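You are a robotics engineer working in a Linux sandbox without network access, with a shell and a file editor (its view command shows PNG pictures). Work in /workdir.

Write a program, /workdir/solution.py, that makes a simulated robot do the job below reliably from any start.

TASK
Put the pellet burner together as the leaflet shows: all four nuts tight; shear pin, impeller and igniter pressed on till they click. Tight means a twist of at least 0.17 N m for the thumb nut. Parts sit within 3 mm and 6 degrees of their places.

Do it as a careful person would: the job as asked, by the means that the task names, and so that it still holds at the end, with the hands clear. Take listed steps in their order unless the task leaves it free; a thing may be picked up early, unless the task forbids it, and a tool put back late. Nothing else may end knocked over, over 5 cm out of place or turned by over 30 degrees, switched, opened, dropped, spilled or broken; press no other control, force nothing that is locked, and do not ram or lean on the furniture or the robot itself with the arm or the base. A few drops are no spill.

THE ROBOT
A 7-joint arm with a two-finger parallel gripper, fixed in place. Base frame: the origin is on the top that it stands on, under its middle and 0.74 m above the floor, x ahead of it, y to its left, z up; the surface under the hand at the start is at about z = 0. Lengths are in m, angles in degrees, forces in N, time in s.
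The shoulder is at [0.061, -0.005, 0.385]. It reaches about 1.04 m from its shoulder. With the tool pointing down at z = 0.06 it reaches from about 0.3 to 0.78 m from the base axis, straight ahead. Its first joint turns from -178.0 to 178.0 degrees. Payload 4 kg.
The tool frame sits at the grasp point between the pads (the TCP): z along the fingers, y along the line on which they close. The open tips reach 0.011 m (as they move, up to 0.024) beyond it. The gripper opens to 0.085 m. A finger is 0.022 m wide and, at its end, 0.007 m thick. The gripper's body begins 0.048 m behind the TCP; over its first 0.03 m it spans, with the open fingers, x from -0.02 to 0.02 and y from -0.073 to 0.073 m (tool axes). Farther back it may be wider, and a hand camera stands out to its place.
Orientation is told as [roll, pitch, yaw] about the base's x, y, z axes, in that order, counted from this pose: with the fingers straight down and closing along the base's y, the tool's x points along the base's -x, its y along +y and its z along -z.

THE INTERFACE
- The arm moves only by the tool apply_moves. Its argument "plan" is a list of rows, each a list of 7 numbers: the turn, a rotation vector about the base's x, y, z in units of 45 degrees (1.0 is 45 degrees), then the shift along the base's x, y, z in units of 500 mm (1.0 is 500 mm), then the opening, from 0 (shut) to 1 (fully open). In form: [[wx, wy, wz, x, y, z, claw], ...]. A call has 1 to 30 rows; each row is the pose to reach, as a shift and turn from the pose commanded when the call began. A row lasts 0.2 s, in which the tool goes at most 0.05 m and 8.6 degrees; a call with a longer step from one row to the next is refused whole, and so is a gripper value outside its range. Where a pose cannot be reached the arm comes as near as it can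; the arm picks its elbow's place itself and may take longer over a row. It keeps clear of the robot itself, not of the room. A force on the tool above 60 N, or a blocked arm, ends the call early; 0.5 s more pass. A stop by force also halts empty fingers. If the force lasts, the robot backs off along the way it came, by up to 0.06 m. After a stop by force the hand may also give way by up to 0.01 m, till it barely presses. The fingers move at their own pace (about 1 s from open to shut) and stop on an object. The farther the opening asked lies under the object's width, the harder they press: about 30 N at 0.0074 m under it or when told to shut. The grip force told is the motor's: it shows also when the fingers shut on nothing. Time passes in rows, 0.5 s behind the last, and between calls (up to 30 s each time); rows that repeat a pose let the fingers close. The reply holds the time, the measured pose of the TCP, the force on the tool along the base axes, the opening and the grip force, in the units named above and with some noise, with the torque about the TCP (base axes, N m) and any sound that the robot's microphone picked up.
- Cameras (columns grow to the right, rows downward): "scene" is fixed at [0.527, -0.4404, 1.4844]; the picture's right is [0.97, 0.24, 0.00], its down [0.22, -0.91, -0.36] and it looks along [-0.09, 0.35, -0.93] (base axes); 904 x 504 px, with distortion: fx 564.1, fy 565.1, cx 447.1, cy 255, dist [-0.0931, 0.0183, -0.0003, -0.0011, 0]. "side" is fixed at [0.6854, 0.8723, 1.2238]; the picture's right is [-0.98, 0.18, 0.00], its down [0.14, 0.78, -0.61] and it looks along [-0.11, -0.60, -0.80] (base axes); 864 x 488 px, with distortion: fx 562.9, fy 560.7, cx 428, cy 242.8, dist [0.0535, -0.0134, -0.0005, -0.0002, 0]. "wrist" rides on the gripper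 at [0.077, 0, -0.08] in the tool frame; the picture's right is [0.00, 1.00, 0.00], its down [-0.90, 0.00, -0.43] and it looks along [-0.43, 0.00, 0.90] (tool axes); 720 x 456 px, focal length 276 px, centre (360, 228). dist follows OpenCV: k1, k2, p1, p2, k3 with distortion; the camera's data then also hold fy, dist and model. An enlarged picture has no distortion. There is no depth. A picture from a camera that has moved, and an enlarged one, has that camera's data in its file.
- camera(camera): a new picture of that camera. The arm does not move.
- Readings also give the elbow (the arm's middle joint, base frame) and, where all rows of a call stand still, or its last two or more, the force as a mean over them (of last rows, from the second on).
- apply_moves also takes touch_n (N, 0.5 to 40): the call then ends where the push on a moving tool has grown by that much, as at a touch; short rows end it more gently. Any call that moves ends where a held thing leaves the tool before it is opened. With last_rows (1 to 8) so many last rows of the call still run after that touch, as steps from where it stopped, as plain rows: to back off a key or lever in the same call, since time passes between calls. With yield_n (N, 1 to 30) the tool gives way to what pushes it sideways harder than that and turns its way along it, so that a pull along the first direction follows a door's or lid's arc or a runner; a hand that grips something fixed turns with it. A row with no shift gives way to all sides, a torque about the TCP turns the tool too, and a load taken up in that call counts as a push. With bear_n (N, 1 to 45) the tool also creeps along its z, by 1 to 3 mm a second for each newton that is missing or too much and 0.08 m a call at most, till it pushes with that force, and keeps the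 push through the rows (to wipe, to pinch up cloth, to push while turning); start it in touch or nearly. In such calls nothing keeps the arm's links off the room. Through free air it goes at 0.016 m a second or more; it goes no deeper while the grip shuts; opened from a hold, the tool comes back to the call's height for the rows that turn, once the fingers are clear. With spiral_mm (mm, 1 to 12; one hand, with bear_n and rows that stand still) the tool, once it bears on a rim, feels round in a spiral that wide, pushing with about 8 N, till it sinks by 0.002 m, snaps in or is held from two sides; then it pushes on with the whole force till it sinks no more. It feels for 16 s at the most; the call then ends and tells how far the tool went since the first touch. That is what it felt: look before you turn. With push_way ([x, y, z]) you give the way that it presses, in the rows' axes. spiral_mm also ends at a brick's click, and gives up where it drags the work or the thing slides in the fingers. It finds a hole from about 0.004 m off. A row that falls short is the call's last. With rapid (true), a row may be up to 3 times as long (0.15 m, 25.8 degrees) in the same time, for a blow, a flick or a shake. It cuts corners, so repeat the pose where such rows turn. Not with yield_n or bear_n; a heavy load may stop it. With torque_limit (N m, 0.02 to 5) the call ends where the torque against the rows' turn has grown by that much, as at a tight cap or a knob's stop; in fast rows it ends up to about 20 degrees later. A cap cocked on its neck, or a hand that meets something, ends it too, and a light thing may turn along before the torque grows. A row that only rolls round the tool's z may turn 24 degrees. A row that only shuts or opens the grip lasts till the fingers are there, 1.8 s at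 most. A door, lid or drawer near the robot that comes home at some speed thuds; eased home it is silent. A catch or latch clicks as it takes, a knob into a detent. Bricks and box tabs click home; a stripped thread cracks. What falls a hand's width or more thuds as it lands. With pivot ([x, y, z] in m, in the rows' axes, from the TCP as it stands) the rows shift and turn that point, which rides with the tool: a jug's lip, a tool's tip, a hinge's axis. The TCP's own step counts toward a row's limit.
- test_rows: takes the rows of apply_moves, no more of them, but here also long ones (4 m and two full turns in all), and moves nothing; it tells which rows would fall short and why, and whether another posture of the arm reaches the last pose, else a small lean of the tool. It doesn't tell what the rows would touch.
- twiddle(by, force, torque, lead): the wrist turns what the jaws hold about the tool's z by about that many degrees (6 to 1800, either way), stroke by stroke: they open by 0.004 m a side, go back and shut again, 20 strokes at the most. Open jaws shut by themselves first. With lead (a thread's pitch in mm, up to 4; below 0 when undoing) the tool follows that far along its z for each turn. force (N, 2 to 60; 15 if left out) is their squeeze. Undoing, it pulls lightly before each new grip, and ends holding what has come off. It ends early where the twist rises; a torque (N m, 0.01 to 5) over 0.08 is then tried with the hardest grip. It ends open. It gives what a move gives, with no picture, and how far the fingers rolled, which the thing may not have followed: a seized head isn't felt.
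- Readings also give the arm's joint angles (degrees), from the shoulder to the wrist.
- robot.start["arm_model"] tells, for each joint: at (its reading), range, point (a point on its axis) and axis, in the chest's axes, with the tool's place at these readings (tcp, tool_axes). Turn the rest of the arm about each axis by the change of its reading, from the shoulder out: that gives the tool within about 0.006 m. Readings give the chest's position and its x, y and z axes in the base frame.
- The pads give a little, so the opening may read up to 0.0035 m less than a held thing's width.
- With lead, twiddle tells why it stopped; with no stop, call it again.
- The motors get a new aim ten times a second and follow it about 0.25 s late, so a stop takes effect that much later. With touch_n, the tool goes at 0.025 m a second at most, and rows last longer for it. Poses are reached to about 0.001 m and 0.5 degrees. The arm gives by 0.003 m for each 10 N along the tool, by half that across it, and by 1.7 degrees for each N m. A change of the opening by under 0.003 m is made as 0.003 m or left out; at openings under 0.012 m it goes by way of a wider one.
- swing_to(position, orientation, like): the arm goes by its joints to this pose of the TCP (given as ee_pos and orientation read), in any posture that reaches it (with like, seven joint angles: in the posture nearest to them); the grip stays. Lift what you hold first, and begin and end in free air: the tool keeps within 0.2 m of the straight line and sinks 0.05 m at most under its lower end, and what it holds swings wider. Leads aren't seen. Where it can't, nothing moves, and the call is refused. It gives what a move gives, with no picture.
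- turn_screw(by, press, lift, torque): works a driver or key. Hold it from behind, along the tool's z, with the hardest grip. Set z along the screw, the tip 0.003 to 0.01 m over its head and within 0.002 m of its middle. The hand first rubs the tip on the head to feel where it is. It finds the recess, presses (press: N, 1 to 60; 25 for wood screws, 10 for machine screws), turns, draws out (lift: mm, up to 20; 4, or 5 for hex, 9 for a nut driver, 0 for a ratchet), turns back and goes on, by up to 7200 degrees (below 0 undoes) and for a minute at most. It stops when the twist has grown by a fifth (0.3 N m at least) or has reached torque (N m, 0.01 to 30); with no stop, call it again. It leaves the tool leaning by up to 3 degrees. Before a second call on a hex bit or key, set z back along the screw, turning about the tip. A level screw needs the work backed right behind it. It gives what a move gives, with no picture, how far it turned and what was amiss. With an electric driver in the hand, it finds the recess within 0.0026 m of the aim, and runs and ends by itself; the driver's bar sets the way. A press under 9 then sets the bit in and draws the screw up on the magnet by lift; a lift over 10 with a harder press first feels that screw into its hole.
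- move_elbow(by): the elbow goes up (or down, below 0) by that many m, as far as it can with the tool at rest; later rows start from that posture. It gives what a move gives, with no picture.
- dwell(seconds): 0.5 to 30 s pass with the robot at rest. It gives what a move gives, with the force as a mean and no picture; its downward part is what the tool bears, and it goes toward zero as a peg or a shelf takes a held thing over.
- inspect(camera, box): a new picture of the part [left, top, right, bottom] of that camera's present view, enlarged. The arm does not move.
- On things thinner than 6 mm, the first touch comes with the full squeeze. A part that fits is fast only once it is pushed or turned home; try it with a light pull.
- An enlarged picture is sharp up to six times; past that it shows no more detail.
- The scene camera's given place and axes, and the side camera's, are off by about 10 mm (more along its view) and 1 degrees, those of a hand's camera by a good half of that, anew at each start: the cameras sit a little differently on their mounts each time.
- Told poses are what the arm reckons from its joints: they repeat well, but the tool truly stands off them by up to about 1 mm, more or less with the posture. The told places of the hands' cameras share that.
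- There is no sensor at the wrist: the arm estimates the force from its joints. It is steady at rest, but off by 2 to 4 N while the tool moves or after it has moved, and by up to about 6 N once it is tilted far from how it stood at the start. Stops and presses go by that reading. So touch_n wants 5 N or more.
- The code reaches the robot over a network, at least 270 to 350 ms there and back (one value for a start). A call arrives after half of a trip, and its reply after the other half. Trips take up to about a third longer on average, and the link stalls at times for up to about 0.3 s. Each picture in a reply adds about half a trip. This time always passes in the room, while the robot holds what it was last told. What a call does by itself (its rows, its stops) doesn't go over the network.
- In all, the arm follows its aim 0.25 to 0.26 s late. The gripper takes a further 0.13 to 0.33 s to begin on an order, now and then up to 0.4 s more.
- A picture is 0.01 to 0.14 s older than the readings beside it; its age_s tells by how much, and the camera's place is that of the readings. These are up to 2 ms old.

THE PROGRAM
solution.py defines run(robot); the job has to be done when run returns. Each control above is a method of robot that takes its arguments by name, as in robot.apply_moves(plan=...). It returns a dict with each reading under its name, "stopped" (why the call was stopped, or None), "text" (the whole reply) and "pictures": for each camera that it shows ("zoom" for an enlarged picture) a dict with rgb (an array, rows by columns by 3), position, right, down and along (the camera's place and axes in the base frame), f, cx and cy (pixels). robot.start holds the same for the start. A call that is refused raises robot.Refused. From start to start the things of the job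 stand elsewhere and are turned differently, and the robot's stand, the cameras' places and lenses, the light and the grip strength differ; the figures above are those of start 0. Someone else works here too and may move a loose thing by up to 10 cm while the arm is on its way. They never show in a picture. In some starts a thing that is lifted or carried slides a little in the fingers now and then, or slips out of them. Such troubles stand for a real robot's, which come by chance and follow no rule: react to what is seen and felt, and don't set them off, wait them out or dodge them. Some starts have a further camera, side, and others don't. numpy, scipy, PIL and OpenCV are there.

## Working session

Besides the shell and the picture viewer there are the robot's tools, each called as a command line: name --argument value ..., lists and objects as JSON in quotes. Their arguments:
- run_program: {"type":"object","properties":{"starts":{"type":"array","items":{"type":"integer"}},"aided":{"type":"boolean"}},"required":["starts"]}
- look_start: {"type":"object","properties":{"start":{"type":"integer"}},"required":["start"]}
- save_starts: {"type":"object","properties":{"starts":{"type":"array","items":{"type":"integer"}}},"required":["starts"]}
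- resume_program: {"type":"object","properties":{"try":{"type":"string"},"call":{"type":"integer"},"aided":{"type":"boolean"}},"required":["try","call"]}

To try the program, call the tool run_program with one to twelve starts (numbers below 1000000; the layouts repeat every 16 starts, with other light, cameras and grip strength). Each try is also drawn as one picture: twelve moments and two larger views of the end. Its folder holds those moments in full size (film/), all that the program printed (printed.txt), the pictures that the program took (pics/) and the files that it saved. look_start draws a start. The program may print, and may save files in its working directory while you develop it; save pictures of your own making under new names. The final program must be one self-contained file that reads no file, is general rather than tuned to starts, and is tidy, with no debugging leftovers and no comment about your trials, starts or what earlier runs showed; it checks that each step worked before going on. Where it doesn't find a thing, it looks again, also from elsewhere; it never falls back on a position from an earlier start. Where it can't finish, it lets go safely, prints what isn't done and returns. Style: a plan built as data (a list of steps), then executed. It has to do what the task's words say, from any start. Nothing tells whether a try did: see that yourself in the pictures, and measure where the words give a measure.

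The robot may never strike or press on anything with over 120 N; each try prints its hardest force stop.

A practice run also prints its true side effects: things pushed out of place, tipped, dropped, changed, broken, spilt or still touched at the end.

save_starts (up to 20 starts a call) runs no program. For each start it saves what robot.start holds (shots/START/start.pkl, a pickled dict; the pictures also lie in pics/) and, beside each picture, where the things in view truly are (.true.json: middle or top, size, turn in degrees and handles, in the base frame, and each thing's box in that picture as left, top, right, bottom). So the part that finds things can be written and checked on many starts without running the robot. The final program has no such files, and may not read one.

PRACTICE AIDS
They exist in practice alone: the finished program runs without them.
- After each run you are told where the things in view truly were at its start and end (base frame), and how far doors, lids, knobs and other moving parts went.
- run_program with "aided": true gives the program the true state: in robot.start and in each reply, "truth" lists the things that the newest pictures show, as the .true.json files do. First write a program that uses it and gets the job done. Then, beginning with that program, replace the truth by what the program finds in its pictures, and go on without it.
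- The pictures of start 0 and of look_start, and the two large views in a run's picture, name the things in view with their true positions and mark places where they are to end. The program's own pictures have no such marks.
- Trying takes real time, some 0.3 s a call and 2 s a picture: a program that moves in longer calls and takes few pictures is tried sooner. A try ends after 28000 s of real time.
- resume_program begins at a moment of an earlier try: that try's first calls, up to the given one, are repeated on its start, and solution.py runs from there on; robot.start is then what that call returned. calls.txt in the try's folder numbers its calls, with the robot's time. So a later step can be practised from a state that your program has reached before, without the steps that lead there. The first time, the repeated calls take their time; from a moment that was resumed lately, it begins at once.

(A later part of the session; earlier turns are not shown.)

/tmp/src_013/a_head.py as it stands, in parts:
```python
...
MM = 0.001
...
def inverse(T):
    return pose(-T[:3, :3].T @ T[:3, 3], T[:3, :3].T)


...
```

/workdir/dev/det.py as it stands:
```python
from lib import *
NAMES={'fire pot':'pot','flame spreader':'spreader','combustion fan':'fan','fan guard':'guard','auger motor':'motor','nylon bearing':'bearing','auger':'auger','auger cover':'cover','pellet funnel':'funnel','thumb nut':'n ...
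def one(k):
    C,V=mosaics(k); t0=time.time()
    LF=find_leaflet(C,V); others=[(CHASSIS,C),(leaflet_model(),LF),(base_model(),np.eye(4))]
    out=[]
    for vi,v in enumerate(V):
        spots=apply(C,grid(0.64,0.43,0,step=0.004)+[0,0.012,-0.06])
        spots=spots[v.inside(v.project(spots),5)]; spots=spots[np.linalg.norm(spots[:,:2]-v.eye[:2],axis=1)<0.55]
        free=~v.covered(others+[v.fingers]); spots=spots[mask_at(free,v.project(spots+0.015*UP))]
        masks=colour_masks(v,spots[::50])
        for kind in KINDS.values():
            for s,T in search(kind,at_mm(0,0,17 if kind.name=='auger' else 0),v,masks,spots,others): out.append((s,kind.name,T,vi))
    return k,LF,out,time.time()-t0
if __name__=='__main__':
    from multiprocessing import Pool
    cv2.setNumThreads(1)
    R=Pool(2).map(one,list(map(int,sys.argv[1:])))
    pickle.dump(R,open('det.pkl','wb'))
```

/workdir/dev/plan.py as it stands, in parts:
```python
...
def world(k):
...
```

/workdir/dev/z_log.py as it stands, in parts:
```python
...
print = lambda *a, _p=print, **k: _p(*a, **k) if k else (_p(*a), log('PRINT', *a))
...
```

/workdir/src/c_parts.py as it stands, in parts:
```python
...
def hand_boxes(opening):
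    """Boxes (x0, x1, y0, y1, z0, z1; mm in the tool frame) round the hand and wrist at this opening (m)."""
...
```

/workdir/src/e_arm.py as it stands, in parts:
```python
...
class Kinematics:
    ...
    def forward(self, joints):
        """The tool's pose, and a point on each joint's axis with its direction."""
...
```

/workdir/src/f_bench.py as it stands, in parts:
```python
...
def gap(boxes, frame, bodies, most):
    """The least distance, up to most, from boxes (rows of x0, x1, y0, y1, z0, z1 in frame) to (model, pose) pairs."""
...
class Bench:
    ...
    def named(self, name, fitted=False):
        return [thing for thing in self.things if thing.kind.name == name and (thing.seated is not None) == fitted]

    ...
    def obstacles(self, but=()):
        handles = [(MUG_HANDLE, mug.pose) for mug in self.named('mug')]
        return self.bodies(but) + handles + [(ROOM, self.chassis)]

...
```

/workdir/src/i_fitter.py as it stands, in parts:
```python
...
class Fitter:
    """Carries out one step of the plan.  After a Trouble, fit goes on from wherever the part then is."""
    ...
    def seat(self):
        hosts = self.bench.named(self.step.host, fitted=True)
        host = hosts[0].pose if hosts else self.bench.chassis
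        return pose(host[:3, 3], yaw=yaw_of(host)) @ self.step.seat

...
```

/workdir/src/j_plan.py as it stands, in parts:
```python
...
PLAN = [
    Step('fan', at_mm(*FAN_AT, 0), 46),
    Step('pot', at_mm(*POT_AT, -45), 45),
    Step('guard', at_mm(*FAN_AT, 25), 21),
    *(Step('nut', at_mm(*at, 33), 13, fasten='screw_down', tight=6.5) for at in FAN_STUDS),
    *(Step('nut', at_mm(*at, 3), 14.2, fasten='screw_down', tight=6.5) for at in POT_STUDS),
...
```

```bash
cd /workdir; cat src/c_parts.py; cat /tmp/near.py; cat dev/lg.sh
```

```text
# ---------------------------------------------------------------- the burner's parts (mm, origin under the middle)

DECK = 60.0      # height of the chassis' top, which is the origin of the chassis
AXIS = -17.5     # the auger's line on the chassis
FAN_AT, POT_AT, IGNITER_AT = (-20.0, 60.8), (112.3, AXIS), (158.7, 27.7)
FAN_STUDS = [(FAN_AT[0] + d, FAN_AT[1] + d) for d in (-24.6, 24.6)]
POT_STUDS = [(POT_AT[0], AXIS + d) for d in (62.4, -62.4)]
LYING = pose(rotation=turn([0, 90, 0]))


def stud(r, height, x, y, foot=0.0):
    neck = height - 0.6 * r
    return [cylinder(r, foot, neck, x, y, show='s', n=12), cylinder(r, neck, height, x, y, show='t', n=12, top=0.65 * r)]


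def corner_holes(z):
    return [line(circle(3.5, x, y, 12), z) for x in (-24.6, 24.6) for y in (-24.6, 24.6)]


def chassis_model():
    pieces = [box(-180.3, 180.3, -97.9, 97.9, -DECK, 0, show='t'), line(circle(20.3, *FAN_AT, 20), 0),
              line(circle(32.7, *POT_AT, 20), 0), line(circle(5.8, *IGNITER_AT, 20), 0),
              box(-52.1, 76.2, AXIS - 16.6, AXIS + 16.6, 0, 4.7, show='t'),
              box(-72.2, -55.3, AXIS - 17.1, AXIS + 17.1, 0, 7, show='t')]
    for side, fan, pot in zip((-1, 1), FAN_STUDS, POT_STUDS):
        def span(a, b):
            return sorted((AXIS + side * a, AXIS + side * b))
        pieces += stud(4, 16.1, -145.6, AXIS + side * 36.1) + stud(2.5, 46, *fan) + stud(2.5, 17.2, *pot)
        pieces += [box(-52.1, 76.2, *span(16.6, 20.6), 0, 17.4, show='s'),
                   loft(rect(-52.1, 76.2, *span(16.6, 20.6)), 17.4, rect(-52.1, 76.2, *span(16.6, 18.7)), 21.2,
                        show='t'),
                   box(-54.9, -51.4, *span(21, 26.5), 0, 8, show=''), box(75.4, 78.9, *span(21, 26.5), 0, 8, show='')]
        pieces += [box(x - 12, x + 12, *sorted((side * 97.9, side * 121)), -DECK, 7 - DECK, show='') for x in (-130, 130)]
    return Model(pieces)


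def fan_model():
    return Model([box(-30, 30, -30, 30, 0, 25, 'dark'), line(circle(26.9, n=32), 25),
                  cylinder(9.8, 24, 25.2, colour='blue', show='t')] + corner_holes(25))


def guard_model():
    rings = [line(circle(r), 6.8) for r in (21.4, 18.8, 14.4, 11.7)]
    return Model([box(-30, 30, -30, 30, 0, 6.8, 'blue', 'fs'), line(square(30), 8)] + rings + corner_holes(8))


def pot_model():
    return Model([cylinder(27.9, 0, 5, show='f', n=32, top=31.1), cylinder(31.1, 5, 59.3, 0, 0, 'dark', 'st', 32),
                  line(circle(28, n=32), 59.3), box(-12, 12, -74.2, 74.2, 45, 48, 'dark', 'ft')]
                 + [line(circle(3.6, 0, y, 12), 48) for y in (-62.3, 62.3)])


def nut_model():
    return Model([cylinder(6.6, 0, 11.8, colour='yellow', show='fs'), cylinder(12.6, 11.8, 23, colour='yellow', n=12),
                  line(circle(2.8, n=12), 23)])


def bearing_model():
    return Model([box(-5.9, 5.9, -15, 15, 0, 12, 'white'), box(-5.9, 5.9, -15, -6.9, 12, 27.6, 'white', 'st'),
                  box(-5.9, 5.9, 6.9, 15, 12, 27.6, 'white', 'st')])


def motor_model():
    coupling = [box(21.4, 56, -10, 10, 5.8, 12.5, 'grey', 'fs'), line(circle(3.3, 43.1, 0, 12), 12.5)]
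    for side in (-1, 1):
        wall, lip = (rect(21.4, 56, *sorted((side * inner, side * 10))) for inner in (6.7, 8.1))
        coupling += [loft(wall, 12.5, wall, 21.9, show='s'), loft(wall, 21.9, lip, 24.7, show='st')]
    return Model([box(-21.8, 21.8, -46.1, 46.1, 0, 3.9, 'grey', 't'), box(-21.4, 21.4, -24.3, 24.3, 3.9, 38.4, 'grey', 'so'),
                  box(-19.75, 19.75, -8, 21.8, 38.4, 58.3, 'grey', 'st'), box(-13.5, 13.5, -23.4, -8, 40, 55.7, 'orange', 'o'),
                  cylinder(8, 58.3, 62.5, 0, 6, 'yellow'), *stud(2.5, 74.6, 0, 6, 62.5), *coupling,
                  line(circle(5, 0, -36.2, 12), 3.9), line(circle(5, 0, 36.2, 12), 3.9)])


def auger_model():
    """Its origin is the middle of the pin hole; it lies along x."""
    pieces = [box(-11.8, 15.9, -6, 6, -5.9, 5.9, 'grey'), cylinder(5.9, 15.9, 174.4, 0, 0, 'grey', 'st').moved(LYING),
              line(circle(3.3, n=12), 5.9), line(circle(3.3, n=12), -5.9, -1)]
    turns = np.linspace(0, 5, 101)
    out = np.c_[0 * turns, np.cos(2 * np.pi * turns), np.sin(2 * np.pi * turns)]
    for start in (51.9, 54.0):
        rim = (13.9 * out + np.outer(start + 24 * turns, [1, 0, 0])) * MM
        pieces.append(Piece(np.hstack([rim[:-1], rim[1:], out[:-1], out[1:], np.zeros((100, 1))])))
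    return Model(pieces)


def impeller_model():
    blade = box(7, 26.2, -7.05, 7.05, -0.9, 0.9, 'white').moved(pose([0, 0, 4.8 * MM], turn([29.7, 0, 0])))
    return Model([cylinder(8, 0, 21.2, colour='white', show='st')] + [blade.moved(pose(yaw=60 * k)) for k in range(6)])


def pin_model():
    return Model([cylinder(2.6, 0, 18, show='fs', n=12), cylinder(8.85, 18, 30.5, colour='red')])


def igniter_model():
    return Model([cylinder(4.5, 0, 48, show='fs', n=12), cylinder(8.6, 48, 72.5, colour='white', show='fs'),
                  cylinder(8.6, 72.5, 76.4, colour='white', top=5.1)])


def cover_model():
    return Model([box(-62.1, 62.1, -24.4, 24.4, 36.4, 39.3, 'red', 't'), box(-62.1, 62.1, -24.4, -21.5, 0, 39.2, 'red', 'fs'),
                  box(-62.1, 62.1, 21.5, 24.4, 0, 39.2, 'red', 'fs'), box(-50.1, -18.3, -15.9, 15.9, 39.3, 46.8, show='st'),
                  line(square(13.2, -34.2), 46.8)])


def spreader_model():
    return Model([cylinder(26.2, 0, 8.5, show='fs'), cylinder(31.2, 8.5, 11.6), cylinder(27.4, 31.8, 42.1, colour='steel', n=32),
                  cylinder(27, 42.1, 46, colour='steel', show='', top=8), cylinder(20, 11.6, 31.8, show='')])


def funnel_model():
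    return Model([loft(square(10.8), 0, square(12.2), 9, show='f'), loft(square(14.2), 9, square(26), 32, show=''),
                  box(-26.1, 26.1, -26.1, 26.1, 32, 46.1, 'grey', 'ft'), line(square(24), 46.1)])


def block_model():
    return Model([box(-39.9, 39.9, -20.1, 20.1, 0, 56, 'wood')])


def rest_model():
    """The low wooden rest of the auger."""
    return Model([box(-85.5, 85.5, -22.5, 22.5, 0, 6, 'wood', 't'), box(-78.5, -56.5, -22.5, 22.5, 6, 14, 'wood', 't')])


def mug_model():
    return Model([cylinder(38.5, 0, 94, colour='yellow'), line(circle(35), 94)])


def leaflet_model():
    sheet = box(-210, 210, 0, 299, -2, 0, show='t').moved(pose([0, 0, 6 * MM], turn([60, 0, 0])))
    return Model([sheet, box(-210, 210, 0, 190, 0, 6, show=''), box(-210, 210, 140, 190, 6, 235, show='')])


def base_model():
    """The robot's own foot, plate, column and mast."""
    return Model([cylinder(122, 0, 69), box(-127, 122, -131, 217, 69, 103), cylinder(55, 103, 430, 60, 0, n=12),
                  cylinder(52, 103, 120, -55, 168, n=12), cylinder(38, 120, 900, -55, 168, n=12)])


def room_model():
    """The table that the chassis is screwed to, and the wall behind it."""
    return Model([box(-650, 650, -425, 450, -DECK - 300, -DECK), box(-1200, 1200, 450, 900, -DECK, 1500)])


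def at_mm(x, y, z):
    return pose(np.array([x, y, z]) * MM)


IN_STAND = {'igniter': at_mm(-20, 0, 8), 'pin': at_mm(20, 0, 38)}
CHASSIS, LEAFLET, BASE, ROOM = chassis_model(), leaflet_model(), base_model(), room_model()
MAST, MUG_HANDLE = Model([cylinder(58, 120, 1100, -55, 168, n=12)]), Model([cylinder(72, 15, 85, n=12)])


def hand_boxes(opening):
    """Boxes (x0, x1, y0, y1, z0, z1; mm in the tool frame) round the hand and wrist at this opening (m)."""
    half, tip = opening / MM / 2, tip_reach(opening) / MM
    knuckle = 57 + 0.39 * half
    finger = [(-11, 11, half, half + 7.5, tip - 20, tip), (-11, 11, half, half + 13, tip - 38, tip - 20),
              (-14, 14, half + 3, half + 24, tip - 48, tip - 38), (-20, 20, half + 2, half + 31, tip - 62, tip - 48),
              (-20, 20, 0, knuckle, -95, min(tip - 62, -48))]
    mirrored = [(x0, x1, -y1, -y0, z0, z1) for x0, x1, y0, y1, z0, z1 in finger]
    body = [(-40, 40, -42, 42, -142, -68), (-47, 47, -47, 47, -355, -142), (30, 108, -24, 24, -122, -68),
            (-64, -30, -28, 28, -135, -68), (30, 88, -52, 52, -180, -135)]
    return np.array(finger + mirrored + body)


def tip_reach(opening):
    """How far the finger tips stand beyond the tool point at this opening."""
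    return (np.sqrt(57.15 ** 2 - (opening / MM / 2 - 4.9) ** 2) - 32.4) * MM


@functools.cache
def finger_model(opening):
    return Model([box(*b, show='') for b in hand_boxes(opening)[[0, 1, 2, 3, 5, 6, 7, 8]]])


import sys,re,glob,os
# near.py run pattern k : picture names of the k-th picture calls after the log line with the pattern
run,pat=sys.argv[1:3]
L=open(f'/workdir/runs/{run}/log.txt').read().split('\n')
n=[int(re.match(r'\[(\d+)',l).group(1)) for l in L if pat in l][int(sys.argv[3]) if len(sys.argv)>3 else 0]
print(n)
calls=[l.split() for l in open(f'/workdir/runs/{run}/calls.txt')]
pc=[int(c[0]) for c in calls if c[3] in('inspect','camera')]
pics=[os.path.basename(p)[:-4] for p in sorted(glob.glob(f'/workdir/runs/{run}/pics/*.png'),key=lambda p:int(os.path.basename(p).split('_')[0])) if not os.path.basename(p).startswith('000')]
print(len(pc),len(pics),[(c,p) for c,p in zip(pc,pics) if c>=n][:10])
#!/bin/bash
# lg.sh run start [grep -v pattern]: the log without the call lines
grep -v '^\[[0-9]* [0-9]*s\]    \. ' /workdir/runs/$1_start$2/log.txt | cut -c1-${3:-190}
```

```bash
cd /workdir; for k in 5 8; do echo ---- $k; dev/lg.sh 014 $k 230 | awk '/== auger/{f=1} f' | head -60; done
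```

```text
---- 5
[114 212s] choose == auger hold (94.3 5.4 30.5 | [-3.8 -9.3] -67.7) w 26 cost 1.4 open 40 
[120 223s] refit auger 1.43 (429.9 -24.9 20.7 | [0.  0.1] -65.0) d[-1.95  0.33  3.77] r[ 0.21  0.23 -0.09] vs-truth [1.28 0.41 0.47] yaw 0 tilt 0 
[125 233s] gauge d[-0.09  0.07 -0.01] r[-0.21  0.48  0.18] m [0.74 0.75] vs-truth [ 0.71 -0.16  0.34] yaw -0 tilt 0 
[126 235s] PRINT auger: a move was stopped: stopped in row 3: the held thing left the tool; the commanded pose is now the measured one
[129 239s] refit auger 0.18 (429.8 -25.2 167.6 | [0.9 0.1] -65.1) d[0. 0. 0.] r[-0.  0.  0.] vs-truth [ 50.04  20.11 153.49] yaw 19 tilt 16 
[135 244s] refit rest 1.02 (459.9 -38.5 -1.1 | [-1.8  0.7] -90.4) d[-2.1  -0.17  0.76] r[ 0.57 -0.56 -0.57]  
[135 244s] look_round [464.04 -98.89 167.49] 
[135 244s] choose == auger hold (93.7 10.6 29.1 | [ -7.7 -18.5] -66.7) w 26 cost 1.8 open 40 cpu 4
[139 258s] refit auger 1.60 (406.6 -38.1 12.0 | [-16.2  -1.7] -84.2) d[-1.24  0.65 -3.16] r[-3.1  15.58  0.42] vs-truth [0.84 0.05 0.46] yaw -0 tilt 16 
[139 258s] PRINT auger: the auger needs another hold
[139 258s] choose == auger hold (94.7 2.7 30.9 | [-1.9 -4.6] -67.9) w 26 cost 1.9 open 40 
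[142 262s] refit auger 1.55 (406.9 -38.2 11.9 | [-16.2  -1.7] -84.2) d[ 0.35 -0.13 -0.02] r[ 0.01  0.01 -0.02] vs-truth [ 1.15 -0.08  0.42] yaw -0 tilt 16 
[147 271s] gauge d[-0.73 -0.03  0.3 ] r[-0.11  0.69 -0.02] m [0.62 0.75] vs-truth [ 1.42 -0.17  1.15] yaw -0 tilt 16 
[152 280s] gauge d[ 0.1  -0.03  0.14] r[ 0.09 -0.23  0.05] m [0.69 0.75] vs-truth [0.29 0.31 1.34] yaw 0 tilt 0 
[153 280s] sight_seat d[-0.49  0.55  0.44] r[ 0.    0.   -0.03] mouth [0. 0.] m [0.76 0.44] 
[156 286s] sink by 22.0 -> 1.0 off [ 0.4  -0.37] 
[159 289s] check sits auger 1.43 (-102.6 -17.6 18.8 | [-0.4  0. ] -0.1) d[ 0.44 -0.33  0.48] r[ 0.05  0.37 -0.  ] vs-truth [0.21 0.36 1.21] yaw 0 tilt 0 
[159 289s] choose == impeller hold (0.5 0.4 35.7 | [-0. -2.] -140.0) w 16 cost 0.2 open 30 
[165 299s] refit impeller 1.21 (429.9 368.5 0.3 | [ 0.1 -0.2] 6.2) d[-0.42 -1.9  -0.04] r[0.17 0.24 0.05] vs-truth [-0.09 -0.54 -0.08] yaw 0 tilt 0 
[170 308s] gauge d[-0.1  -0.16 -0.06] r[-0.13 -0.01 -0.02] m [0.85 0.58] vs-truth [ 0.28 -0.34 -0.56] yaw 0 tilt 0 
[174 316s] gauge d[-0.03  0.02  0.04] r[-0.06 -0.11  0.01] m [0.79 0.58] vs-truth [ 0.25  0.11 -0.37] yaw 0 tilt 0 
[175 316s] sight_seat d[ 0.41 -0.18 -0.41] r[ 0.    0.   -0.05] mouth [0. 0.] m [0.74 0.38] 
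[178 322s] sink by 17.0 -> 1.1 off [0.25 0.04] 
[181 324s] check sits impeller 1.12 (-146.4 -12.1 63.6 | [-0.1  0.1] 70.3) d[-0.01  0.11  1.18] r[-0.07  0.01  0.  ] vs-truth [-0.08  0.06  0.27] yaw 0 tilt 0 
[188 335s] check sits impeller 1.15 (-146.0 -12.1 62.3 | [ 0.1 -0.1] 70.3) d[ 0.   -0.23 -0.12] r[ 0.04 -0.15  0.  ] vs-truth [-0.1  -0.29 -0.03] yaw 0 tilt 0 
[188 335s] choose == pin hold (0.4 2.0 46.5 | [ -0. -30.] -100.0) w 18 cost 2.5 open 32 cpu 10
[195 357s] refit pin 1.20 (228.6 -525.7 37.3 | [0.1 0.1] -106.7) d[-0.98 -0.74  0.22] r[ 0.11  0.1  -1.12] vs-truth [ 0.6   0.27 -1.44] yaw 0 tilt 0 
[200 367s] gauge d[-0.61 -0.31  0.01] r[ 0.07 -0.47 -0.23] m [0.71 0.79] vs-truth [1.08 0.27 0.25] yaw 0 tilt 0 
[204 379s] PRINT pin: a move was stopped: stopped in row 1: the force on the tool changed by as much as was asked; the commanded pose now lies on the row's line, as far along as the tool got
[206 386s] PRINT pin: a move was stopped: stopped in row 2: the force on the tool changed by as much as was asked; the commanded pose now lies on the row's line, as far along as the tool got
[213 408s] sink by 28.0 -> -57.7 off [-253.26  398.64] 
[216 411s] refit pin 0.64 (33.8 422.5 9.8 | [74.3 -7.6] 129.8) d[6.89 1.03 1.  ] r[-2.97  3.07  6.58] vs-truth [5.46 1.39 4.8 ] yaw -0 tilt 92 
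[216 411s] lay_aside  
[216 411s] choose == pin hold (0.0 19.0 31.9 | [ 0. 70.] 90.0) w 18 cost 3.3 open 32 cpu 17
[222 443s] refit pin 0.60 (35.7 421.4 13.5 | [79.1 -7.6] 128.3) d[ 1.94 -1.05  3.78] r[-2.91  3.84 -0.67] vs-truth [7.73 0.37 7.34] yaw 0 tilt 92 
[227 453s] PRINT pin: the fingers did not close on the pin
[227 453s] choose == pin hold (3.2 17.9 31.6 | [ 0. 70.] 80.0) w 18 cost 3.3 open 32 cpu 18
[230 473s] refit pin 0.80 (31.7 425.6 13.7 | [82.8 -7.2] 122.3) d[-3.98  4.13  0.13] r[-2.33  2.78 -5.51] vs-truth [5.67 3.4  6.52] yaw 0 tilt 92 
[235 483s] PRINT pin: the fingers did not close on the pin
[235 483s] choose == pin hold (3.2 18.3 31.8 | [ 0. 70.] 80.0) w 18 cost 3.5 open 32 cpu 14
[238 499s] refit pin 0.84 (29.9 427.5 14.4 | [85.2 -7.2] 120.2) d[-1.83  1.98  0.7 ] r[-1.05  2.11 -1.67] vs-truth [5.12 3.02 6.59] yaw 0 tilt 92 
[243 509s] PRINT pin: the fingers did not close on the pin
[243 509s] choose == pin hold (3.3 18.8 32.0 | [ 0. 70.] 80.0) w 18 cost 3.6 open 32 cpu 12
[246 524s] refit pin 1.00 (26.2 428.7 12.0 | [87.1 -7.1] 119.2) d[-3.7   1.18 -2.38] r[-1.05  1.58 -0.69] vs-truth [3.54 1.06 3.7 ] yaw 0 tilt 92 
[250 531s] PRINT pin: the pin did not come up
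[253 534s] refit pin 0.83 (32.1 434.3 20.4 | [84.6 -8.2] 119.0) d[ 4.79  5.7  -6.45] r[ 2.36 -1.63 -0.74] vs-truth [12.48  6.44 12.78] yaw -0 tilt 92 
[253 534s] choose == pin hold (3.2 18.4 31.8 | [ 0. 70.] 80.0) w 18 cost 3.5 open 32 cpu 11
[256 549s] refit pin 0.83 (28.8 432.3 17.4 | [85.  -7.9] 118.2) d[-3.28 -1.95 -3.08] r[-0.51  0.12 -0.73] vs-truth [9.3  4.33 9.61] yaw 0 tilt 92 
[261 558s] PRINT pin: the fingers did not close on the pin
[261 558s] choose == pin hold (3.3 18.5 31.8 | [ 0. 70.] 80.0) w 18 cost 3.6 open 32 cpu 11
[264 571s] refit pin 0.95 (24.0 430.2 12.8 | [86.9 -8.9] 118.0) d[-4.8  -2.13 -4.55] r[0.35 2.37 0.17] vs-truth [4.52 2.23 4.54] yaw 0 tilt 92 
[268 581s] PRINT pin: the pin did not come up
[271 584s] refit pin 0.01 (24.4 430.0 66.2 | [86.9 -9.1] 118.0) d[0. 0. 0.] r[0. 0. 0.] vs-truth [-40.08 -27.93  57.96] yaw 0 tilt 92 
[278 594s] look_round [ 37.92 437.07  66.96] 
[278 594s] choose == pin hold (-21.0 3.7 25.0 | [ -0. -90.] -10.0) w 18 cost 4.2 open 32 cpu 8
[283 616s] refit pin 1.17 (90.0 473.6 8.3 | [110.1  32.8] 1.1) d[-1.5  -0.83  0.26] r[-0.04 -3.44 -0.32] vs-truth [-0.3  -0.44 -1.47] yaw 0 tilt 92 
[288 625s] gauge d[-0.48 -0.56 -0.6 ] r[ 0.    1.26 -0.87] m [0.81 0.74] vs-truth [ 0.03 -0.35 -0.82] yaw 0 tilt 93 
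[294 650s] sink by 28.0 -> -64.7 off [-15.69 406.7 ] 
[297 654s] refit pin 0.91 (263.9 430.2 4.6 | [44.4 69.1] 52.1) d[-0.51  0.71  2.81] r[ 2.38 10.07 -0.4 ] vs-truth [-0.04 -0.04 -1.89] yaw 0 tilt 92 
[297 654s] lay_aside  cpu 8
---- 8
[115 220s] choose == auger hold (96.0 -8.0 29.9 | [ -5.7 -13.9] 112.7) w 26 cost 1.6 open 40 cpu 5
[121 234s] refit auger 1.57 (360.3 -136.3 11.9 | [ 2.2 -2.3] 88.0) d[-0.28  2.4  -3.29] r[0.68 2.11 0.05] vs-truth [ 1.18 -0.11  1.11] yaw -0 tilt 2 
[121 234s] PRINT auger: the auger needs another hold
[121 234s] choose == auger hold (95.7 -5.4 30.5 | [-3.8 -9.3] 112.3) w 26 cost 1.5 open 35 cpu 7
[124 245s] refit auger 1.61 (359.9 -136.3 11.7 | [ 1.5 -2.3] 88.0) d[-0.35 -0.06 -0.18] r[ 0.02 -0.71 -0.03] vs-truth [ 0.83 -0.17  1.  ] yaw -0 tilt 2 
[129 254s] gauge d[-0.11 -0.2  -0.38] r[-0.12 -0.24  0.14] m [0.66 0.75] vs-truth [ 0.44 -0.58  0.85] yaw -0 tilt 2 
[133 266s] PRINT auger: a swing was stopped: the held thing left the tool; the commanded pose is now the measured one
[136 270s] refit auger 0.18 (191.6 256.9 143.8 | [-0.9 -0.4] 89.7) d[0. 0. 0.] r[-0.  0. -0.] vs-truth [-15.98  35.23 131.28] yaw 49 tilt 15 
[142 274s] refit guard 1.17 (372.4 342.8 0.0 | [-0.3  0.2] 74.9) d[-0.24  0.02  0.49] r[ 0.05 -0.11  0.04] vs-truth [ 1.38 -1.21 -0.55] yaw -0 tilt 0 
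[142 274s] refit impeller 0.20 (189.9 289.4 0.1 | [-0.   0.1] 44.6) d[0. 0. 0.] r[0. 0. 0.] vs-truth [-17.05  28.44  -0.33] yaw -7 tilt 0 
[145 282s] refit impeller 1.22 (206.7 259.6 -0.0 | [ 0.2 -0. ] -8.4) d[-0.03  0.02 -0.26] r[-0.08 -0.16 -0.44] vs-truth [-0.32 -1.43 -0.43] yaw -0 tilt 0 
[145 282s] look_round [192.02 338.23 144.28] cpu 2
[145 282s] choose == auger hold (94.3 5.4 30.5 | [-3.8 -9.3] -67.7) w 26 cost 1.4 open 40 
[149 290s] refit auger 1.54 (146.4 248.7 14.5 | [18.1  0.1] 41.2) d[-0.54  1.25  1.11] r[12.19 12.2  -0.25] vs-truth [-0.41 -0.69  1.41] yaw 0 tilt 15 
[149 290s] PRINT auger: the auger needs another hold
[149 290s] choose == auger hold (93.3 13.1 28.1 | [ -9.8 -23. ] -66.0) w 26 cost 1.3 open 40 
[152 295s] refit auger 1.51 (146.5 248.5 14.3 | [18.   0.1] 41.2) d[ 0.11 -0.27 -0.21] r[-0.04 -0.04 -0.  ] vs-truth [-0.3  -0.96  1.2 ] yaw 0 tilt 15 
[157 304s] gauge d[-0.11  0.13  1.86] r[-0.79 -0.82 -0.03] m [0.72 0.78] vs-truth [-0.22 -0.33  1.04] yaw -0 tilt 15 
[163 316s] gauge d[-0.31 -0.11  0.79] r[-0.09 -0.96 -0.17] m [0.7  0.77] vs-truth [ 0.96 -0.47  1.09] yaw 0 tilt 2 
[164 316s] sight_seat d[-0.03  0.42  0.05] r[ 0.    0.   -0.07] mouth [0. 0.] m [0.66 0.45] 
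[166 321s] sink by 12.1 -> 7.4 off [-0.16  0.14] 
[169 324s] check sits auger 1.49 (-103.3 -16.8 18.7 | [-0.4 -0.1] 0.7) d[0.79 0.47 0.4 ] r[-0.08  0.38  0.  ] vs-truth [ 1.05 -0.43  1.02] yaw -0 tilt 0 
[169 324s] choose == impeller hold (-0.4 -1.2 37.4 | [ -0. -16.] -110.0) w 16 cost 1.3 open 30 
[176 336s] refit impeller 1.26 (206.6 260.1 -0.1 | [ 0.  -0.1] -8.4) d[-0.1   0.48 -0.07] r[-0.13 -0.08 -0.01] vs-truth [-0.44 -0.93 -0.51] yaw -0 tilt 0 
[181 345s] gauge d[-0.4  -0.13 -0.27] r[-0.21 -0.08  0.33] m [0.81 0.77] vs-truth [ 0.33 -1.08 -0.66] yaw -0 tilt 0 
[185 353s] gauge d[ 0.09  0.   -0.13] r[-0.08  0.03  0.11] m [0.77 0.77] vs-truth [ 0.57 -0.26  0.6 ] yaw -0 tilt 0 
[186 353s] sight_seat d[-0.01 -0.42  0.24] r[0.   0.   0.15] mouth [0. 0.] m [0.79 0.3 ] 
[188 358s] sink by 17.2 -> 1.0 off [0.66 0.05] 
[191 362s] check sits impeller 1.20 (-145.9 -11.3 63.6 | [ 0.1 -0.1] 19.8) d[ 0.15 -0.15  0.85] r[-0.08 -0.19 -0.  ] vs-truth [ 0.52 -0.08  0.3 ] yaw -0 tilt 0 
[199 375s] check sits impeller 1.19 (-146.2 -11.3 62.4 | [ 0. -0.] 19.8) d[ 0.1   0.19 -0.35] r[-0.04 -0.08 -0.  ] vs-truth [ 0.49 -0.74  0.1 ] yaw -0 tilt 0 
[199 375s] choose == pin hold (2.5 2.9 46.2 | [ -0. -35.] -130.0) w 18 cost 2.9 open 32 cpu 7
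[206 395s] refit pin 1.06 (162.9 -508.4 37.2 | [0.6 0. ] -88.7) d[-1.18  0.99  0.36] r[ 0.05  0.07 -1.3 ] vs-truth [ 0.77  0.56 -1.52] yaw 0 tilt 0 
[211 404s] gauge d[-0.88  0.04 -0.37] r[ 0.02  0.73 -0.07] m [0.66 0.77] vs-truth [ 0.32 -0.41  0.22] yaw 0 tilt 0 
[212 409s] PRINT pin: there is no free way
[213 415s] PRINT pin: there is no free way
[214 423s] PRINT pin: there is no free way
[215 430s] PRINT pin: there is no free way
[216 435s] PRINT pin: there is no free way
[217 440s] PRINT pin: there is no free way
[218 446s] PRINT pin: there is no free way
[219 451s] PRINT pin: there is no free way
[220 456s] PRINT pin: there is no free way
[221 461s] PRINT pin: there is no free way
[221 461s] PRINT Stopped, as the pin could not be fitted. Not fitted: pin, cover, igniter, spreader, funnel.
[225 472s] END rss 367 cpu 98
```

```bash
cd /workdir; awk '/== pin/{f=1} f' runs/014_start5/log.txt | cut -c1-260 | head -42; awk '/== pin/{f=1} f' runs/014_start8/log.txt | cut -c1-260 | head -22; cat dev/plan.py
```

```text
[188 335s] choose == pin hold (0.4 2.0 46.5 | [ -0. -30.] -100.0) w 18 cost 2.5 open 32 cpu 10
[189 347s]    . apply_moves 1  p [276.3  63.7 190.7] F [ 1.  0. -1.] Mz 0.00 w 34.8 g 0 q [ 17  18   1 138  -1  30   1]  
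[190 350s]    . swing_to   p [ 456.4 -206.2  191.3] F [ 0. -1.  0.] Mz 0.22 w 34.8 g 0 q [-22  43   1  88   8  65  18]  
[191 354s]    . swing_to   p [ 256.3 -538.7  190.5] F [ 1. -1.  1.] Mz 0.12 w 34.8 g 0 q [-61  68   0  38  16  98  35]  
[192 355s]    . apply_moves 1  p [ 258.  -538.7  171.8] F [ 0. -1.  2.] Mz 0.13 w 34.8 g 0 q [-61  69   1  38  17  98  34]  
[193 356s]    . apply_moves 1  p [ 258.8 -538.4  135.7] F [ 0. -2. -1.] Mz 0.18 w 34.8 g 0 q [-61  72   1  39  16  94  33]  
[194 357s]    . apply_moves 1  p [ 257.9 -538.3  135.7] F [ 1. -1.  0.] Mz 0.02 w 32.0 g 0 q [-61  72   1  39  16  94  33]  mean force: [0.9, -1.07, 0.18]
[195 357s] refit pin 1.20 (228.6 -525.7 37.3 | [0.1 0.1] -106.7) d[-0.98 -0.74  0.22] r[ 0.11  0.1  -1.12] vs-truth [ 0.6   0.27 -1.44] yaw 0 tilt 0 
[196 359s]    . apply_moves 1  p [ 249.3 -536.6  123.1] F [ 0. -0.  0.] Mz 0.02 w 32.0 g 0 q [-62  72   1  42  16  92  32]  
[197 362s]    . apply_moves 10 {'touch_n': 6.0} p [ 228.7 -525.9   83.4] F [ 1. -1.  0.] Mz 0.23 w 32.0 g 0 q [-63  72   1  49  16  84  31]  
[198 364s]    . apply_moves 1  p [ 229.1 -526.    83.8] F [ 1. -1.  0.] Mz 0.23 w 17.7 g 34 q [-63  72   1  49  16  84  31]  mean force: [0.99, -1.11, 0.38]
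[199 367s]    . apply_moves 11 {'touch_n': 16.0} p [ 229.4 -526.3  137.2] F [ 0. -1.  0.] Mz -0.15 w 17.7 g 34 q [-62  67   1  49  16  88  32]  
[200 367s] gauge d[-0.61 -0.31  0.01] r[ 0.07 -0.47 -0.23] m [0.71 0.79] vs-truth [1.08 0.27 0.25] yaw 0 tilt 0 
[201 370s]    . apply_moves 2  p [ 229.1 -526.1  211.1] F [ 0. -1.  2.] Mz 0.12 w 17.7 g 34 q [-62  62   2  47  16  96  35]  
[202 375s]    . swing_to   p [279.5  21.8 211.1] F [-1. -1.  1.] Mz 0.05 w 17.7 g 34 q [-31  21   0 139 -38  43 -25]  
[203 376s]    . apply_moves 1  p [279.2  20.9 172.7] F [-1. -1.  1.] Mz 0.07 w 17.7 g 34 q [-34  29  -3 142 -46  34 -15]  
[204 379s]    . apply_moves 1 {'touch_n': 9.0} p [279.7  20.5 144.9] F [-1. -1.  4.] Mz 0.03 w 17.7 g 34 q [-36  36  -6 142 -52  28  -8] STOP stopped in row 1: touch
[204 379s] PRINT pin: a move was stopped: stopped in row 1: the force on the tool changed by as much as was asked; the commanded pose now lies on the row's line, as far along as the tool got
[205 382s]    . apply_moves 11 {'touch_n': 16.0} p [279.7  20.4 197.5] F [-2. -1.  1.] Mz -0.08 w 17.7 g 34 q [-32  24   0 140 -41  40 -21]  
[206 386s]    . apply_moves 2 {'touch_n': 9.0} p [279.4  20.6 144.9] F [-3. -2.  3.] Mz -0.11 w 17.7 g 34 q [-35  36  -5 142 -52  28  -9] STOP stopped in row 2: touch
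[206 386s] PRINT pin: a move was stopped: stopped in row 2: the force on the tool changed by as much as was asked; the commanded pose now lies on the row's line, as far along as the tool got
[207 389s]    . apply_moves 11 {'touch_n': 16.0} p [280.2  21.7 197.9] F [-1. -1. -0.] Mz -0.16 w 17.7 g 34 q [-30  24   0 140 -41  40 -22]  
[208 391s]    . apply_moves 1  p [279.8  21.4 211.1] F [-2. -1.  1.] Mz -0.06 w 17.7 g 34 q [-30  21   1 139 -39  43 -25]  
[209 397s]    . swing_to   p [308.9 244.4 217.3] F [ 1. -3.  1.] Mz 0.05 w 17.7 g 34 q [ 18  36  -1 109 -32  62  59]  
[210 402s]    . swing_to   p [ 63.1 443.6 210.7] F [ 2. -1.  0.] Mz -0.11 w 17.7 g 34 q [ 70  52  -4  78 -24  83 147]  
[211 404s]    . apply_moves 3  p [ 62.8 444.1  85.6] F [ 1. -1.  1.] Mz 0.09 w 17.7 g 34 q [ 70  64  -4  77 -24  72 152]  
[212 405s]    . apply_moves 1  p [ 62.5 444.5  52.9] F [ 1. -1.  1.] Mz -0.06 w 17.7 g 34 q [ 69  68  -5  76 -23  69 153]  
[213 408s]    . apply_moves 10 {'touch_n': 6.0} p [ 62.8 443.6  25.4] F [ 2. -2.  4.] Mz -0.01 w 17.7 g 34 q [ 70  71  -4  75 -24  68 154]  
[213 408s] sink by 28.0 -> -57.7 off [-253.26  398.64] 
[214 409s]    . apply_moves 1  p [ 62.8 443.6  25.4] F [ 2. -1.  0.] Mz -0.04 w 23.1 g 0 q [ 70  71  -4  75 -24  68 154]  mean force: [1.75, -1.4, 0.33]
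[215 411s]    . apply_moves 4  p [ 91.3 460.6  61.5] F [ 3. -1. -0.] Mz -0.17 w 23.1 g 0 q [ 68  69  -4  70 -22  75 152]  
[216 411s] refit pin 0.64 (33.8 422.5 9.8 | [74.3 -7.6] 129.8) d[6.89 1.03 1.  ] r[-2.97  3.07  6.58] vs-truth [5.46 1.39 4.8 ] yaw -0 tilt 92 
[216 411s] lay_aside  
[216 411s] choose == pin hold (0.0 19.0 31.9 | [ 0. 70.] 90.0) w 18 cost 3.3 open 32 cpu 17
[217 430s]    . apply_moves 3  p [ 90.4 460.  163.7] F [2. 0. 0.] Mz -0.11 w 23.1 g 0 q [ 68  59  -3  72 -22  82 149]  
[218 440s]    . swing_to   p [ 64.7 432.  162.6] F [-0. -1.  1.] Mz 0.02 w 23.1 g 0 q [ 82  35   0 112 -19  32 -26]  
[219 441s]    . apply_moves 1  p [ 64.2 431.5 130.4] F [ 0. -0.  1.] Mz 0.29 w 23.1 g 0 q [ 81  39  -2 113 -20  27 -25]  
[220 442s]    . apply_moves 1  p [ 64.4 431.4  95.3] F [ 0. -1.  0.] Mz 0.10 w 23.1 g 0 q [ 80  44  -3 113 -20  22 -24]  
[221 443s]    . apply_moves 1  p [ 64.6 431.4  95.5] F [ 1. -1.  1.] Mz 0.18 w 32.0 g 0 q [ 81  44  -3 113 -20  22 -24]  mean force: [0.84, -0.9, 0.72]
[222 443s] refit pin 0.60 (35.7 421.4 13.5 | [79.1 -7.6] 128.3) d[ 1.94 -1.05  3.78] r[-2.91  3.84 -0.67] vs-truth [7.73 0.37 7.34] yaw 0 tilt 92 
[223 445s]    . apply_moves 1  p [ 68.5 434.8  81.9] F [1. 0. 0.] Mz 0.13 w 32.0 g 0 q [ 76  47  -5 109 -21  26 -22]  
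[224 448s]    . apply_moves 10 {'touch_n': 6.0} p [ 58.5 436.7  38. ] F [1. 0. 1.] Mz 0.11 w 32.0 g 0 q [ 76  53  -7 109 -22  20 -21]  
[199 375s] choose == pin hold (2.5 2.9 46.2 | [ -0. -35.] -130.0) w 18 cost 2.9 open 32 cpu 7
[200 384s]    . apply_moves 1  p [233.8  14.5 190.5] F [-0.  1.  0.] Mz -0.17 w 34.8 g 0 q [  5  23   0 135   0  42   0]  
[201 388s]    . swing_to   p [ 386.4 -233.6  189.2] F [ 1. -0. -2.] Mz -0.24 w 34.8 g 0 q [-29  45   1  88   7  72  15]  
[202 391s]    . swing_to   p [ 192.9 -531.5  191.3] F [1. 1. 0.] Mz -0.05 w 34.8 g 0 q [-67  69   2  38  15 104  30]  
[203 392s]    . apply_moves 1  p [ 193.2 -532.6  168.3] F [ 1.  0. -1.] Mz -0.04 w 34.8 g 0 q [-67  71   2  38  15 102  30]  
[204 393s]    . apply_moves 1  p [ 193.  -531.1  132.3] F [-1.  0. -1.] Mz -0.12 w 34.8 g 0 q [-66  73   2  39  15  98  28]  
[205 395s]    . apply_moves 1  p [ 193.2 -531.6  131.9] F [-1.  0. -0.] Mz -0.16 w 32.0 g 0 q [-66  73   2  39  15  98  28]  mean force: [-1.14, 0.27, -0.55]
[206 395s] refit pin 1.06 (162.9 -508.4 37.2 | [0.6 0. ] -88.7) d[-1.18  0.99  0.36] r[ 0.05  0.07 -1.3 ] vs-truth [ 0.77  0.56 -1.52] yaw 0 tilt 0 
[207 397s]    . apply_moves 1  p [ 185.1 -526.8  120.9] F [ 1. -1.  0.] Mz -0.12 w 32.0 g 0 q [-67  73   2  41  14  96  27]  
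[208 400s]    . apply_moves 10 {'touch_n': 6.0} p [ 164.8 -510.1   83.1] F [ 0. -0. -1.] Mz 0.08 w 32.0 g 0 q [-68  73   2  50  14  88  26]  
[209 401s]    . apply_moves 1  p [ 165.  -510.1   83.2] F [ 0. -1. -1.] Mz 0.08 w 17.6 g 34 q [-68  73   2  50  14  88  26]  mean force: [0.15, -0.58, -1.02]
[210 404s]    . apply_moves 11 {'touch_n': 16.0} p [ 165.1 -510.2  136.4] F [-0.  1. -2.] Mz -0.24 w 17.6 g 34 q [-69  68   1  51  16  92  27]  
[211 404s] gauge d[-0.88  0.04 -0.37] r[ 0.02  0.73 -0.07] m [0.66 0.77] vs-truth [ 0.32 -0.41  0.22] yaw 0 tilt 0 
[212 409s]    . apply_moves 11 {'touch_n': 16.0} p [ 165.3 -510.1  189.1] F [ 0.  0. -0.] Mz -0.21 w 17.6 g 34 q [-68  64   1  50  16  97  28]  
[212 409s] PRINT pin: there is no free way
[213 415s]    . apply_moves 11 {'touch_n': 16.0} p [ 165.4 -510.3  242.2] F [ 0.  1. -1.] Mz -0.27 w 17.6 g 34 q [-68  60   1  47  16 103  30]  
[213 415s] PRINT pin: there is no free way
[214 423s]    . apply_moves 11 {'touch_n': 16.0} p [ 165.7 -510.2  294.7] F [-0.  1. -2.] Mz -0.32 w 17.6 g 34 q [-68  58   2  42  16 109  32]  
[214 423s] PRINT pin: there is no free way
[215 430s]    . apply_moves 11 {'touch_n': 16.0} p [ 165.4 -510.7  348.1] F [ 1. -1. -0.] Mz -0.27 w 17.6 g 34 q [-68  57   2  35  17 117  35]  
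[215 430s] PRINT pin: there is no free way
[216 435s]    . apply_moves 11 {'touch_n': 16.0} p [ 165.1 -510.1  359. ] F [ 1. -0. -1.] Mz -0.33 w 17.6 g 34 q [-63  57  23  35   4 117  42]  out of reach, approached as far as the arm can: row 3 (row 3: joint 6 at its end (1 is at the shoulder); short by 0.
from lib import *
from det import NAMES
NAMES=dict(NAMES,**{'igniter rod':'igniter','shear pin':'pin'})
CAL=pickle.load(open('/workdir/dev/cal.pkl','rb')); DET={r[0]:r for r in pickle.load(open('/workdir/dev/det.pkl','rb'))}
class FakeHand: pass
def world(k):
    st=pickle.load(open(f'/workdir/shots/{k}/start.pkl','rb'))
    kin=Kinematics(st); b=Bench(kin,CAL[k][0])
    b.leaflet=DET[k][1] if k in DET else b.chassis@at_mm(0,220,-60)
    for t in truth(k):
        if t['name'] not in NAMES: continue
        K=KINDS[NAMES[t['name']]]; T=pose(yaw=t['yaw']); T=shifted(T,t['centre']-apply(T,K.model.middle))
        if K.name not in('auger','pin','igniter'): T[2,3]=0
        if any(o.kind is K and apart(o.pose,T)<0.01 for o in b.things): continue
        b.things.append(Thing(K,T))
    ig=b.named('igniter')[0].pose
    b.things.append(Thing(KINDS['stand'],ig@inverse(IN_STAND['igniter'])))
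    if k in DET:
        c=[(s,T) for s,n,T,v in DET[k][2] if n=='rest']
        if c: b.things.append(Thing(KINDS['rest'],max(c,key=lambda x:x[0])[1]))
    b.things.append(Thing(KINDS['mug'],b.chassis@at_mm(-525,350,-60)))
    h=FakeHand(); h.bench=b; h.kinematics=kin
    return b,h
def desc(h): 
    return f"t{tool_tilt(h.tool):.0f}"+("P" if abs(h.width-0.026)<1e-4 else "")+(f"r{angle_between(h.tool,h.coming):.0f}" if angle_between(h.tool,h.coming)>1 else '')
def do(b,f):
    s=''; step=f.step
    for _ in range(5):
        c=f.choose()
        if c is None:
            th=b.named(step.part)[0]
            try: tool,shift=best_push(b,th)
            except Trouble: return s+'NONE',None
            th.pose=shifted(th.pose,shift-0.006*unit(shift)); s+='PUSH>'; continue
        th,h,op=c
        c,rel=f.release_for(th,h,{})
        s+=desc(h)+(f"o{(op-h.width)*500:.0f}" if op-h.width<0.013 else '')
        if rel: 
            th.pose=f.seat()@rel.turn
            if step.part=='nut':
                th.pose=shifted(th.pose,6*MM*UP)
                try: st=best_stroke(b,th); s+=f"s{15*(len(st)-1)}l{tool_tilt(st[0]):.0f}"
                except Trouble: s+='NOSTROKE'
                th.pose=shifted(th.pose,-6*MM*UP)
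            th.seated=inverse(b.chassis)@th.pose
            return s+(f"d{rel.drop}" if rel.drop else '')+(f"c{c:.0f}" if c>1.5 else ''),th
        _,rest,stays=best_rest(th.kind,h); th.pose=pose(th.middle*[1,1,0])@rest
        th.pose,_=parking_place(b,th,h,rest,f.fitting_holds(th) if stays else []); s+=f'>PARK{tilt_of(rest):.0f}>'; f.parkings+=1
        if not stays:
            r=min(th.kind.rests,key=lambda r:abs(tilt_of(r)-tilt_of(th.pose))); ax=unit(np.cross(UP,th.pose[:3,2]))
            T=turned(th.pose,ax*(tilt_of(r)-tilt_of(th.pose)),th.middle); th.pose=T; th.pose=shifted(T,-th.corners[:,2].min()*UP)
    return s+'LOOP',None
def one(k,prep=None):
    b,h=world(k); out=[]; t0=time.time()
    for step in PLAN:
        f=Fitter(h,None,step)
        if not b.named(step.part): continue
        if prep: prep(b,step)
        s,th=do(b,f)
        if th is None and b.named(step.part):
            th=b.named(step.part)[0]; th.pose=f.seat(); th.seated=inverse(b.chassis)@th.pose
        out.append(step.part[:3]+':'+s)
    return f"{k} {time.time()-t0:.0f}s "+' '.join(out)
if __name__=='__main__':
    from multiprocessing import Pool
    for r in Pool(2).imap(one,list(map(int,sys.argv[1:])) or range(16)): print(r,flush=True)
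```

View /workdir/runs/014_start0/film.png

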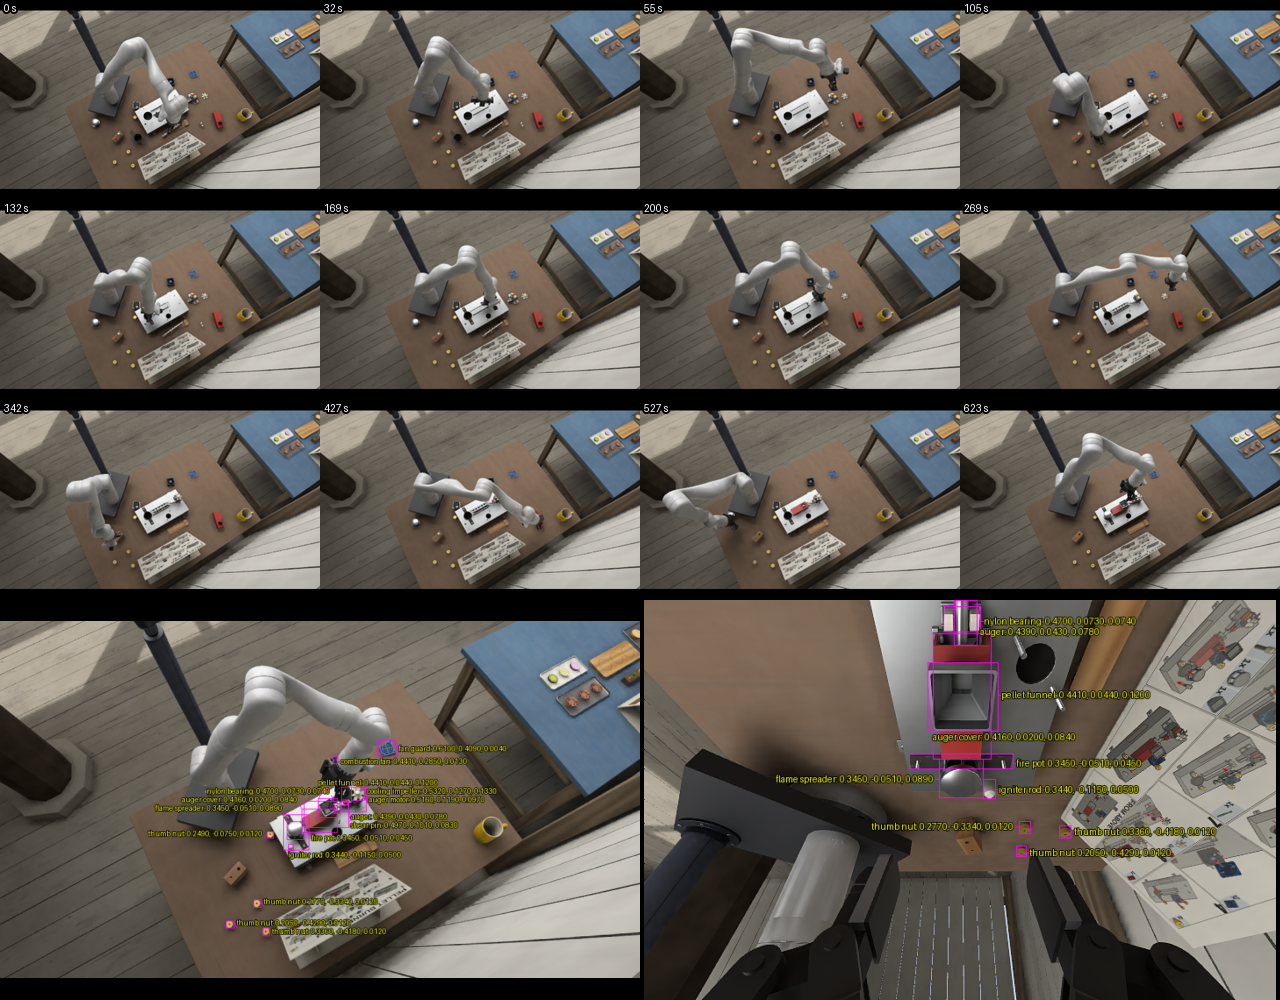

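```bash
cd /workdir; ls pics | head -50; cat > /tmp/t1.py <<'E'
import sys; sys.path.insert(0,'/workdir/dev')
from plan import *
b,h=world(5)
for step in PLAN:
    if step.part=='pin': break
    f=Fitter(h,None,step); th=b.named(step.part)[0]; th.pose=f.seat(); th.seated=inverse(b.chassis)@th.pose
T=b.kinematics.forward(np.array([-36,36,-6,142,-52,28,-8.]))[0]; T[:3,3]=[.2797,.0205,.1449]
print(T.round(3)); print('in chassis', (inverse(b.chassis)@T).round(3))
for i,bx in enumerate(hand_boxes(0.0177)):
    g=[(gap(bx[None]*MM,T,[o],0.03),n) for o,n in zip(b.obstacles(),['chassis','base','leaf']+[t.kind.name for t in b.things]+['h','room'])]
    print(i,bx,min(g))
E
cd dev; python /tmp/t1.py; cd ..; python /tmp/near.py 014_start5 "a move was stopped: stopped in row 1"; ls runs/014_start5/film
```

```text
m.png
[[-0.004 -1.     0.     0.28 ]
 [-0.869  0.004  0.495  0.02 ]
 [-0.495  0.002 -0.869  0.145]
 [ 0.     0.     0.     1.   ]]
in chassis [[ 0.869 -0.003 -0.495 -0.1  ]
 [-0.003 -1.     0.    -0.019]
 [-0.495  0.002 -0.869  0.085]
 [ 0.     0.     0.     1.   ]]
0 [-11.     11.      8.85   16.35    4.613  24.613] (np.float64(0.004721816935235551), 'impeller')
1 [-11.     11.      8.85   21.85  -13.387   4.613] (np.float64(0.01562800237894374), 'impeller')
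2 [-14.     14.     11.85   32.85  -23.387 -13.387] (np.float64(0.02828440433754046), 'impeller')
3 [-20.     20.     10.85   39.85  -37.387 -23.387] (0.03, 'auger')
4 [-20.     20.      0.     60.452 -95.    -48.   ] (0.03, 'auger')
5 [-11.     11.    -16.35   -8.85    4.613  24.613] (np.float64(-0.0015697455041489318), 'impeller')
6 [-11.     11.    -21.85   -8.85  -13.387   4.613] (np.float64(0.01473690018499859), 'impeller')
7 [-14.     14.    -32.85  -11.85  -23.387 -13.387] (np.float64(0.028115532214301932), 'impeller')
8 [-20.     20.    -39.85  -10.85  -37.387 -23.387] (0.03, 'auger')
9 [-20.     20.    -60.452   0.    -95.    -48.   ] (0.03, 'auger')
10 [ -40.   40.  -42.   42. -142.  -68.] (0.03, 'auger')
11 [ -47.   47.  -47.   47. -355. -142.] (0.03, 'auger')
12 [  30.  108.  -24.   24. -122.  -68.] (0.03, 'auger')
13 [ -64.  -30.  -28.   28. -135.  -68.] (0.03, 'auger')
14 [  30.   88.  -52.   52. -180. -135.] (0.03, 'auger')
204
78 78 [(216, '252_zoom'), (222, '259_zoom'), (230, '268_zoom'), (238, '277_zoom'), (246, '286_zoom'), (253, '294_zoom'), (256, '297_zoom'), (264, '306_zoom'), (271, '313_zoom'), (275, '317_zoom')]
00_0s.png
01_32s.png
02_54s.png
03_104s.png
04_135s.png
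05_168s.png
06_212s.png
07_271s.png
08_347s.png
09_453s.png
10_570s.png
11_705s.png
```

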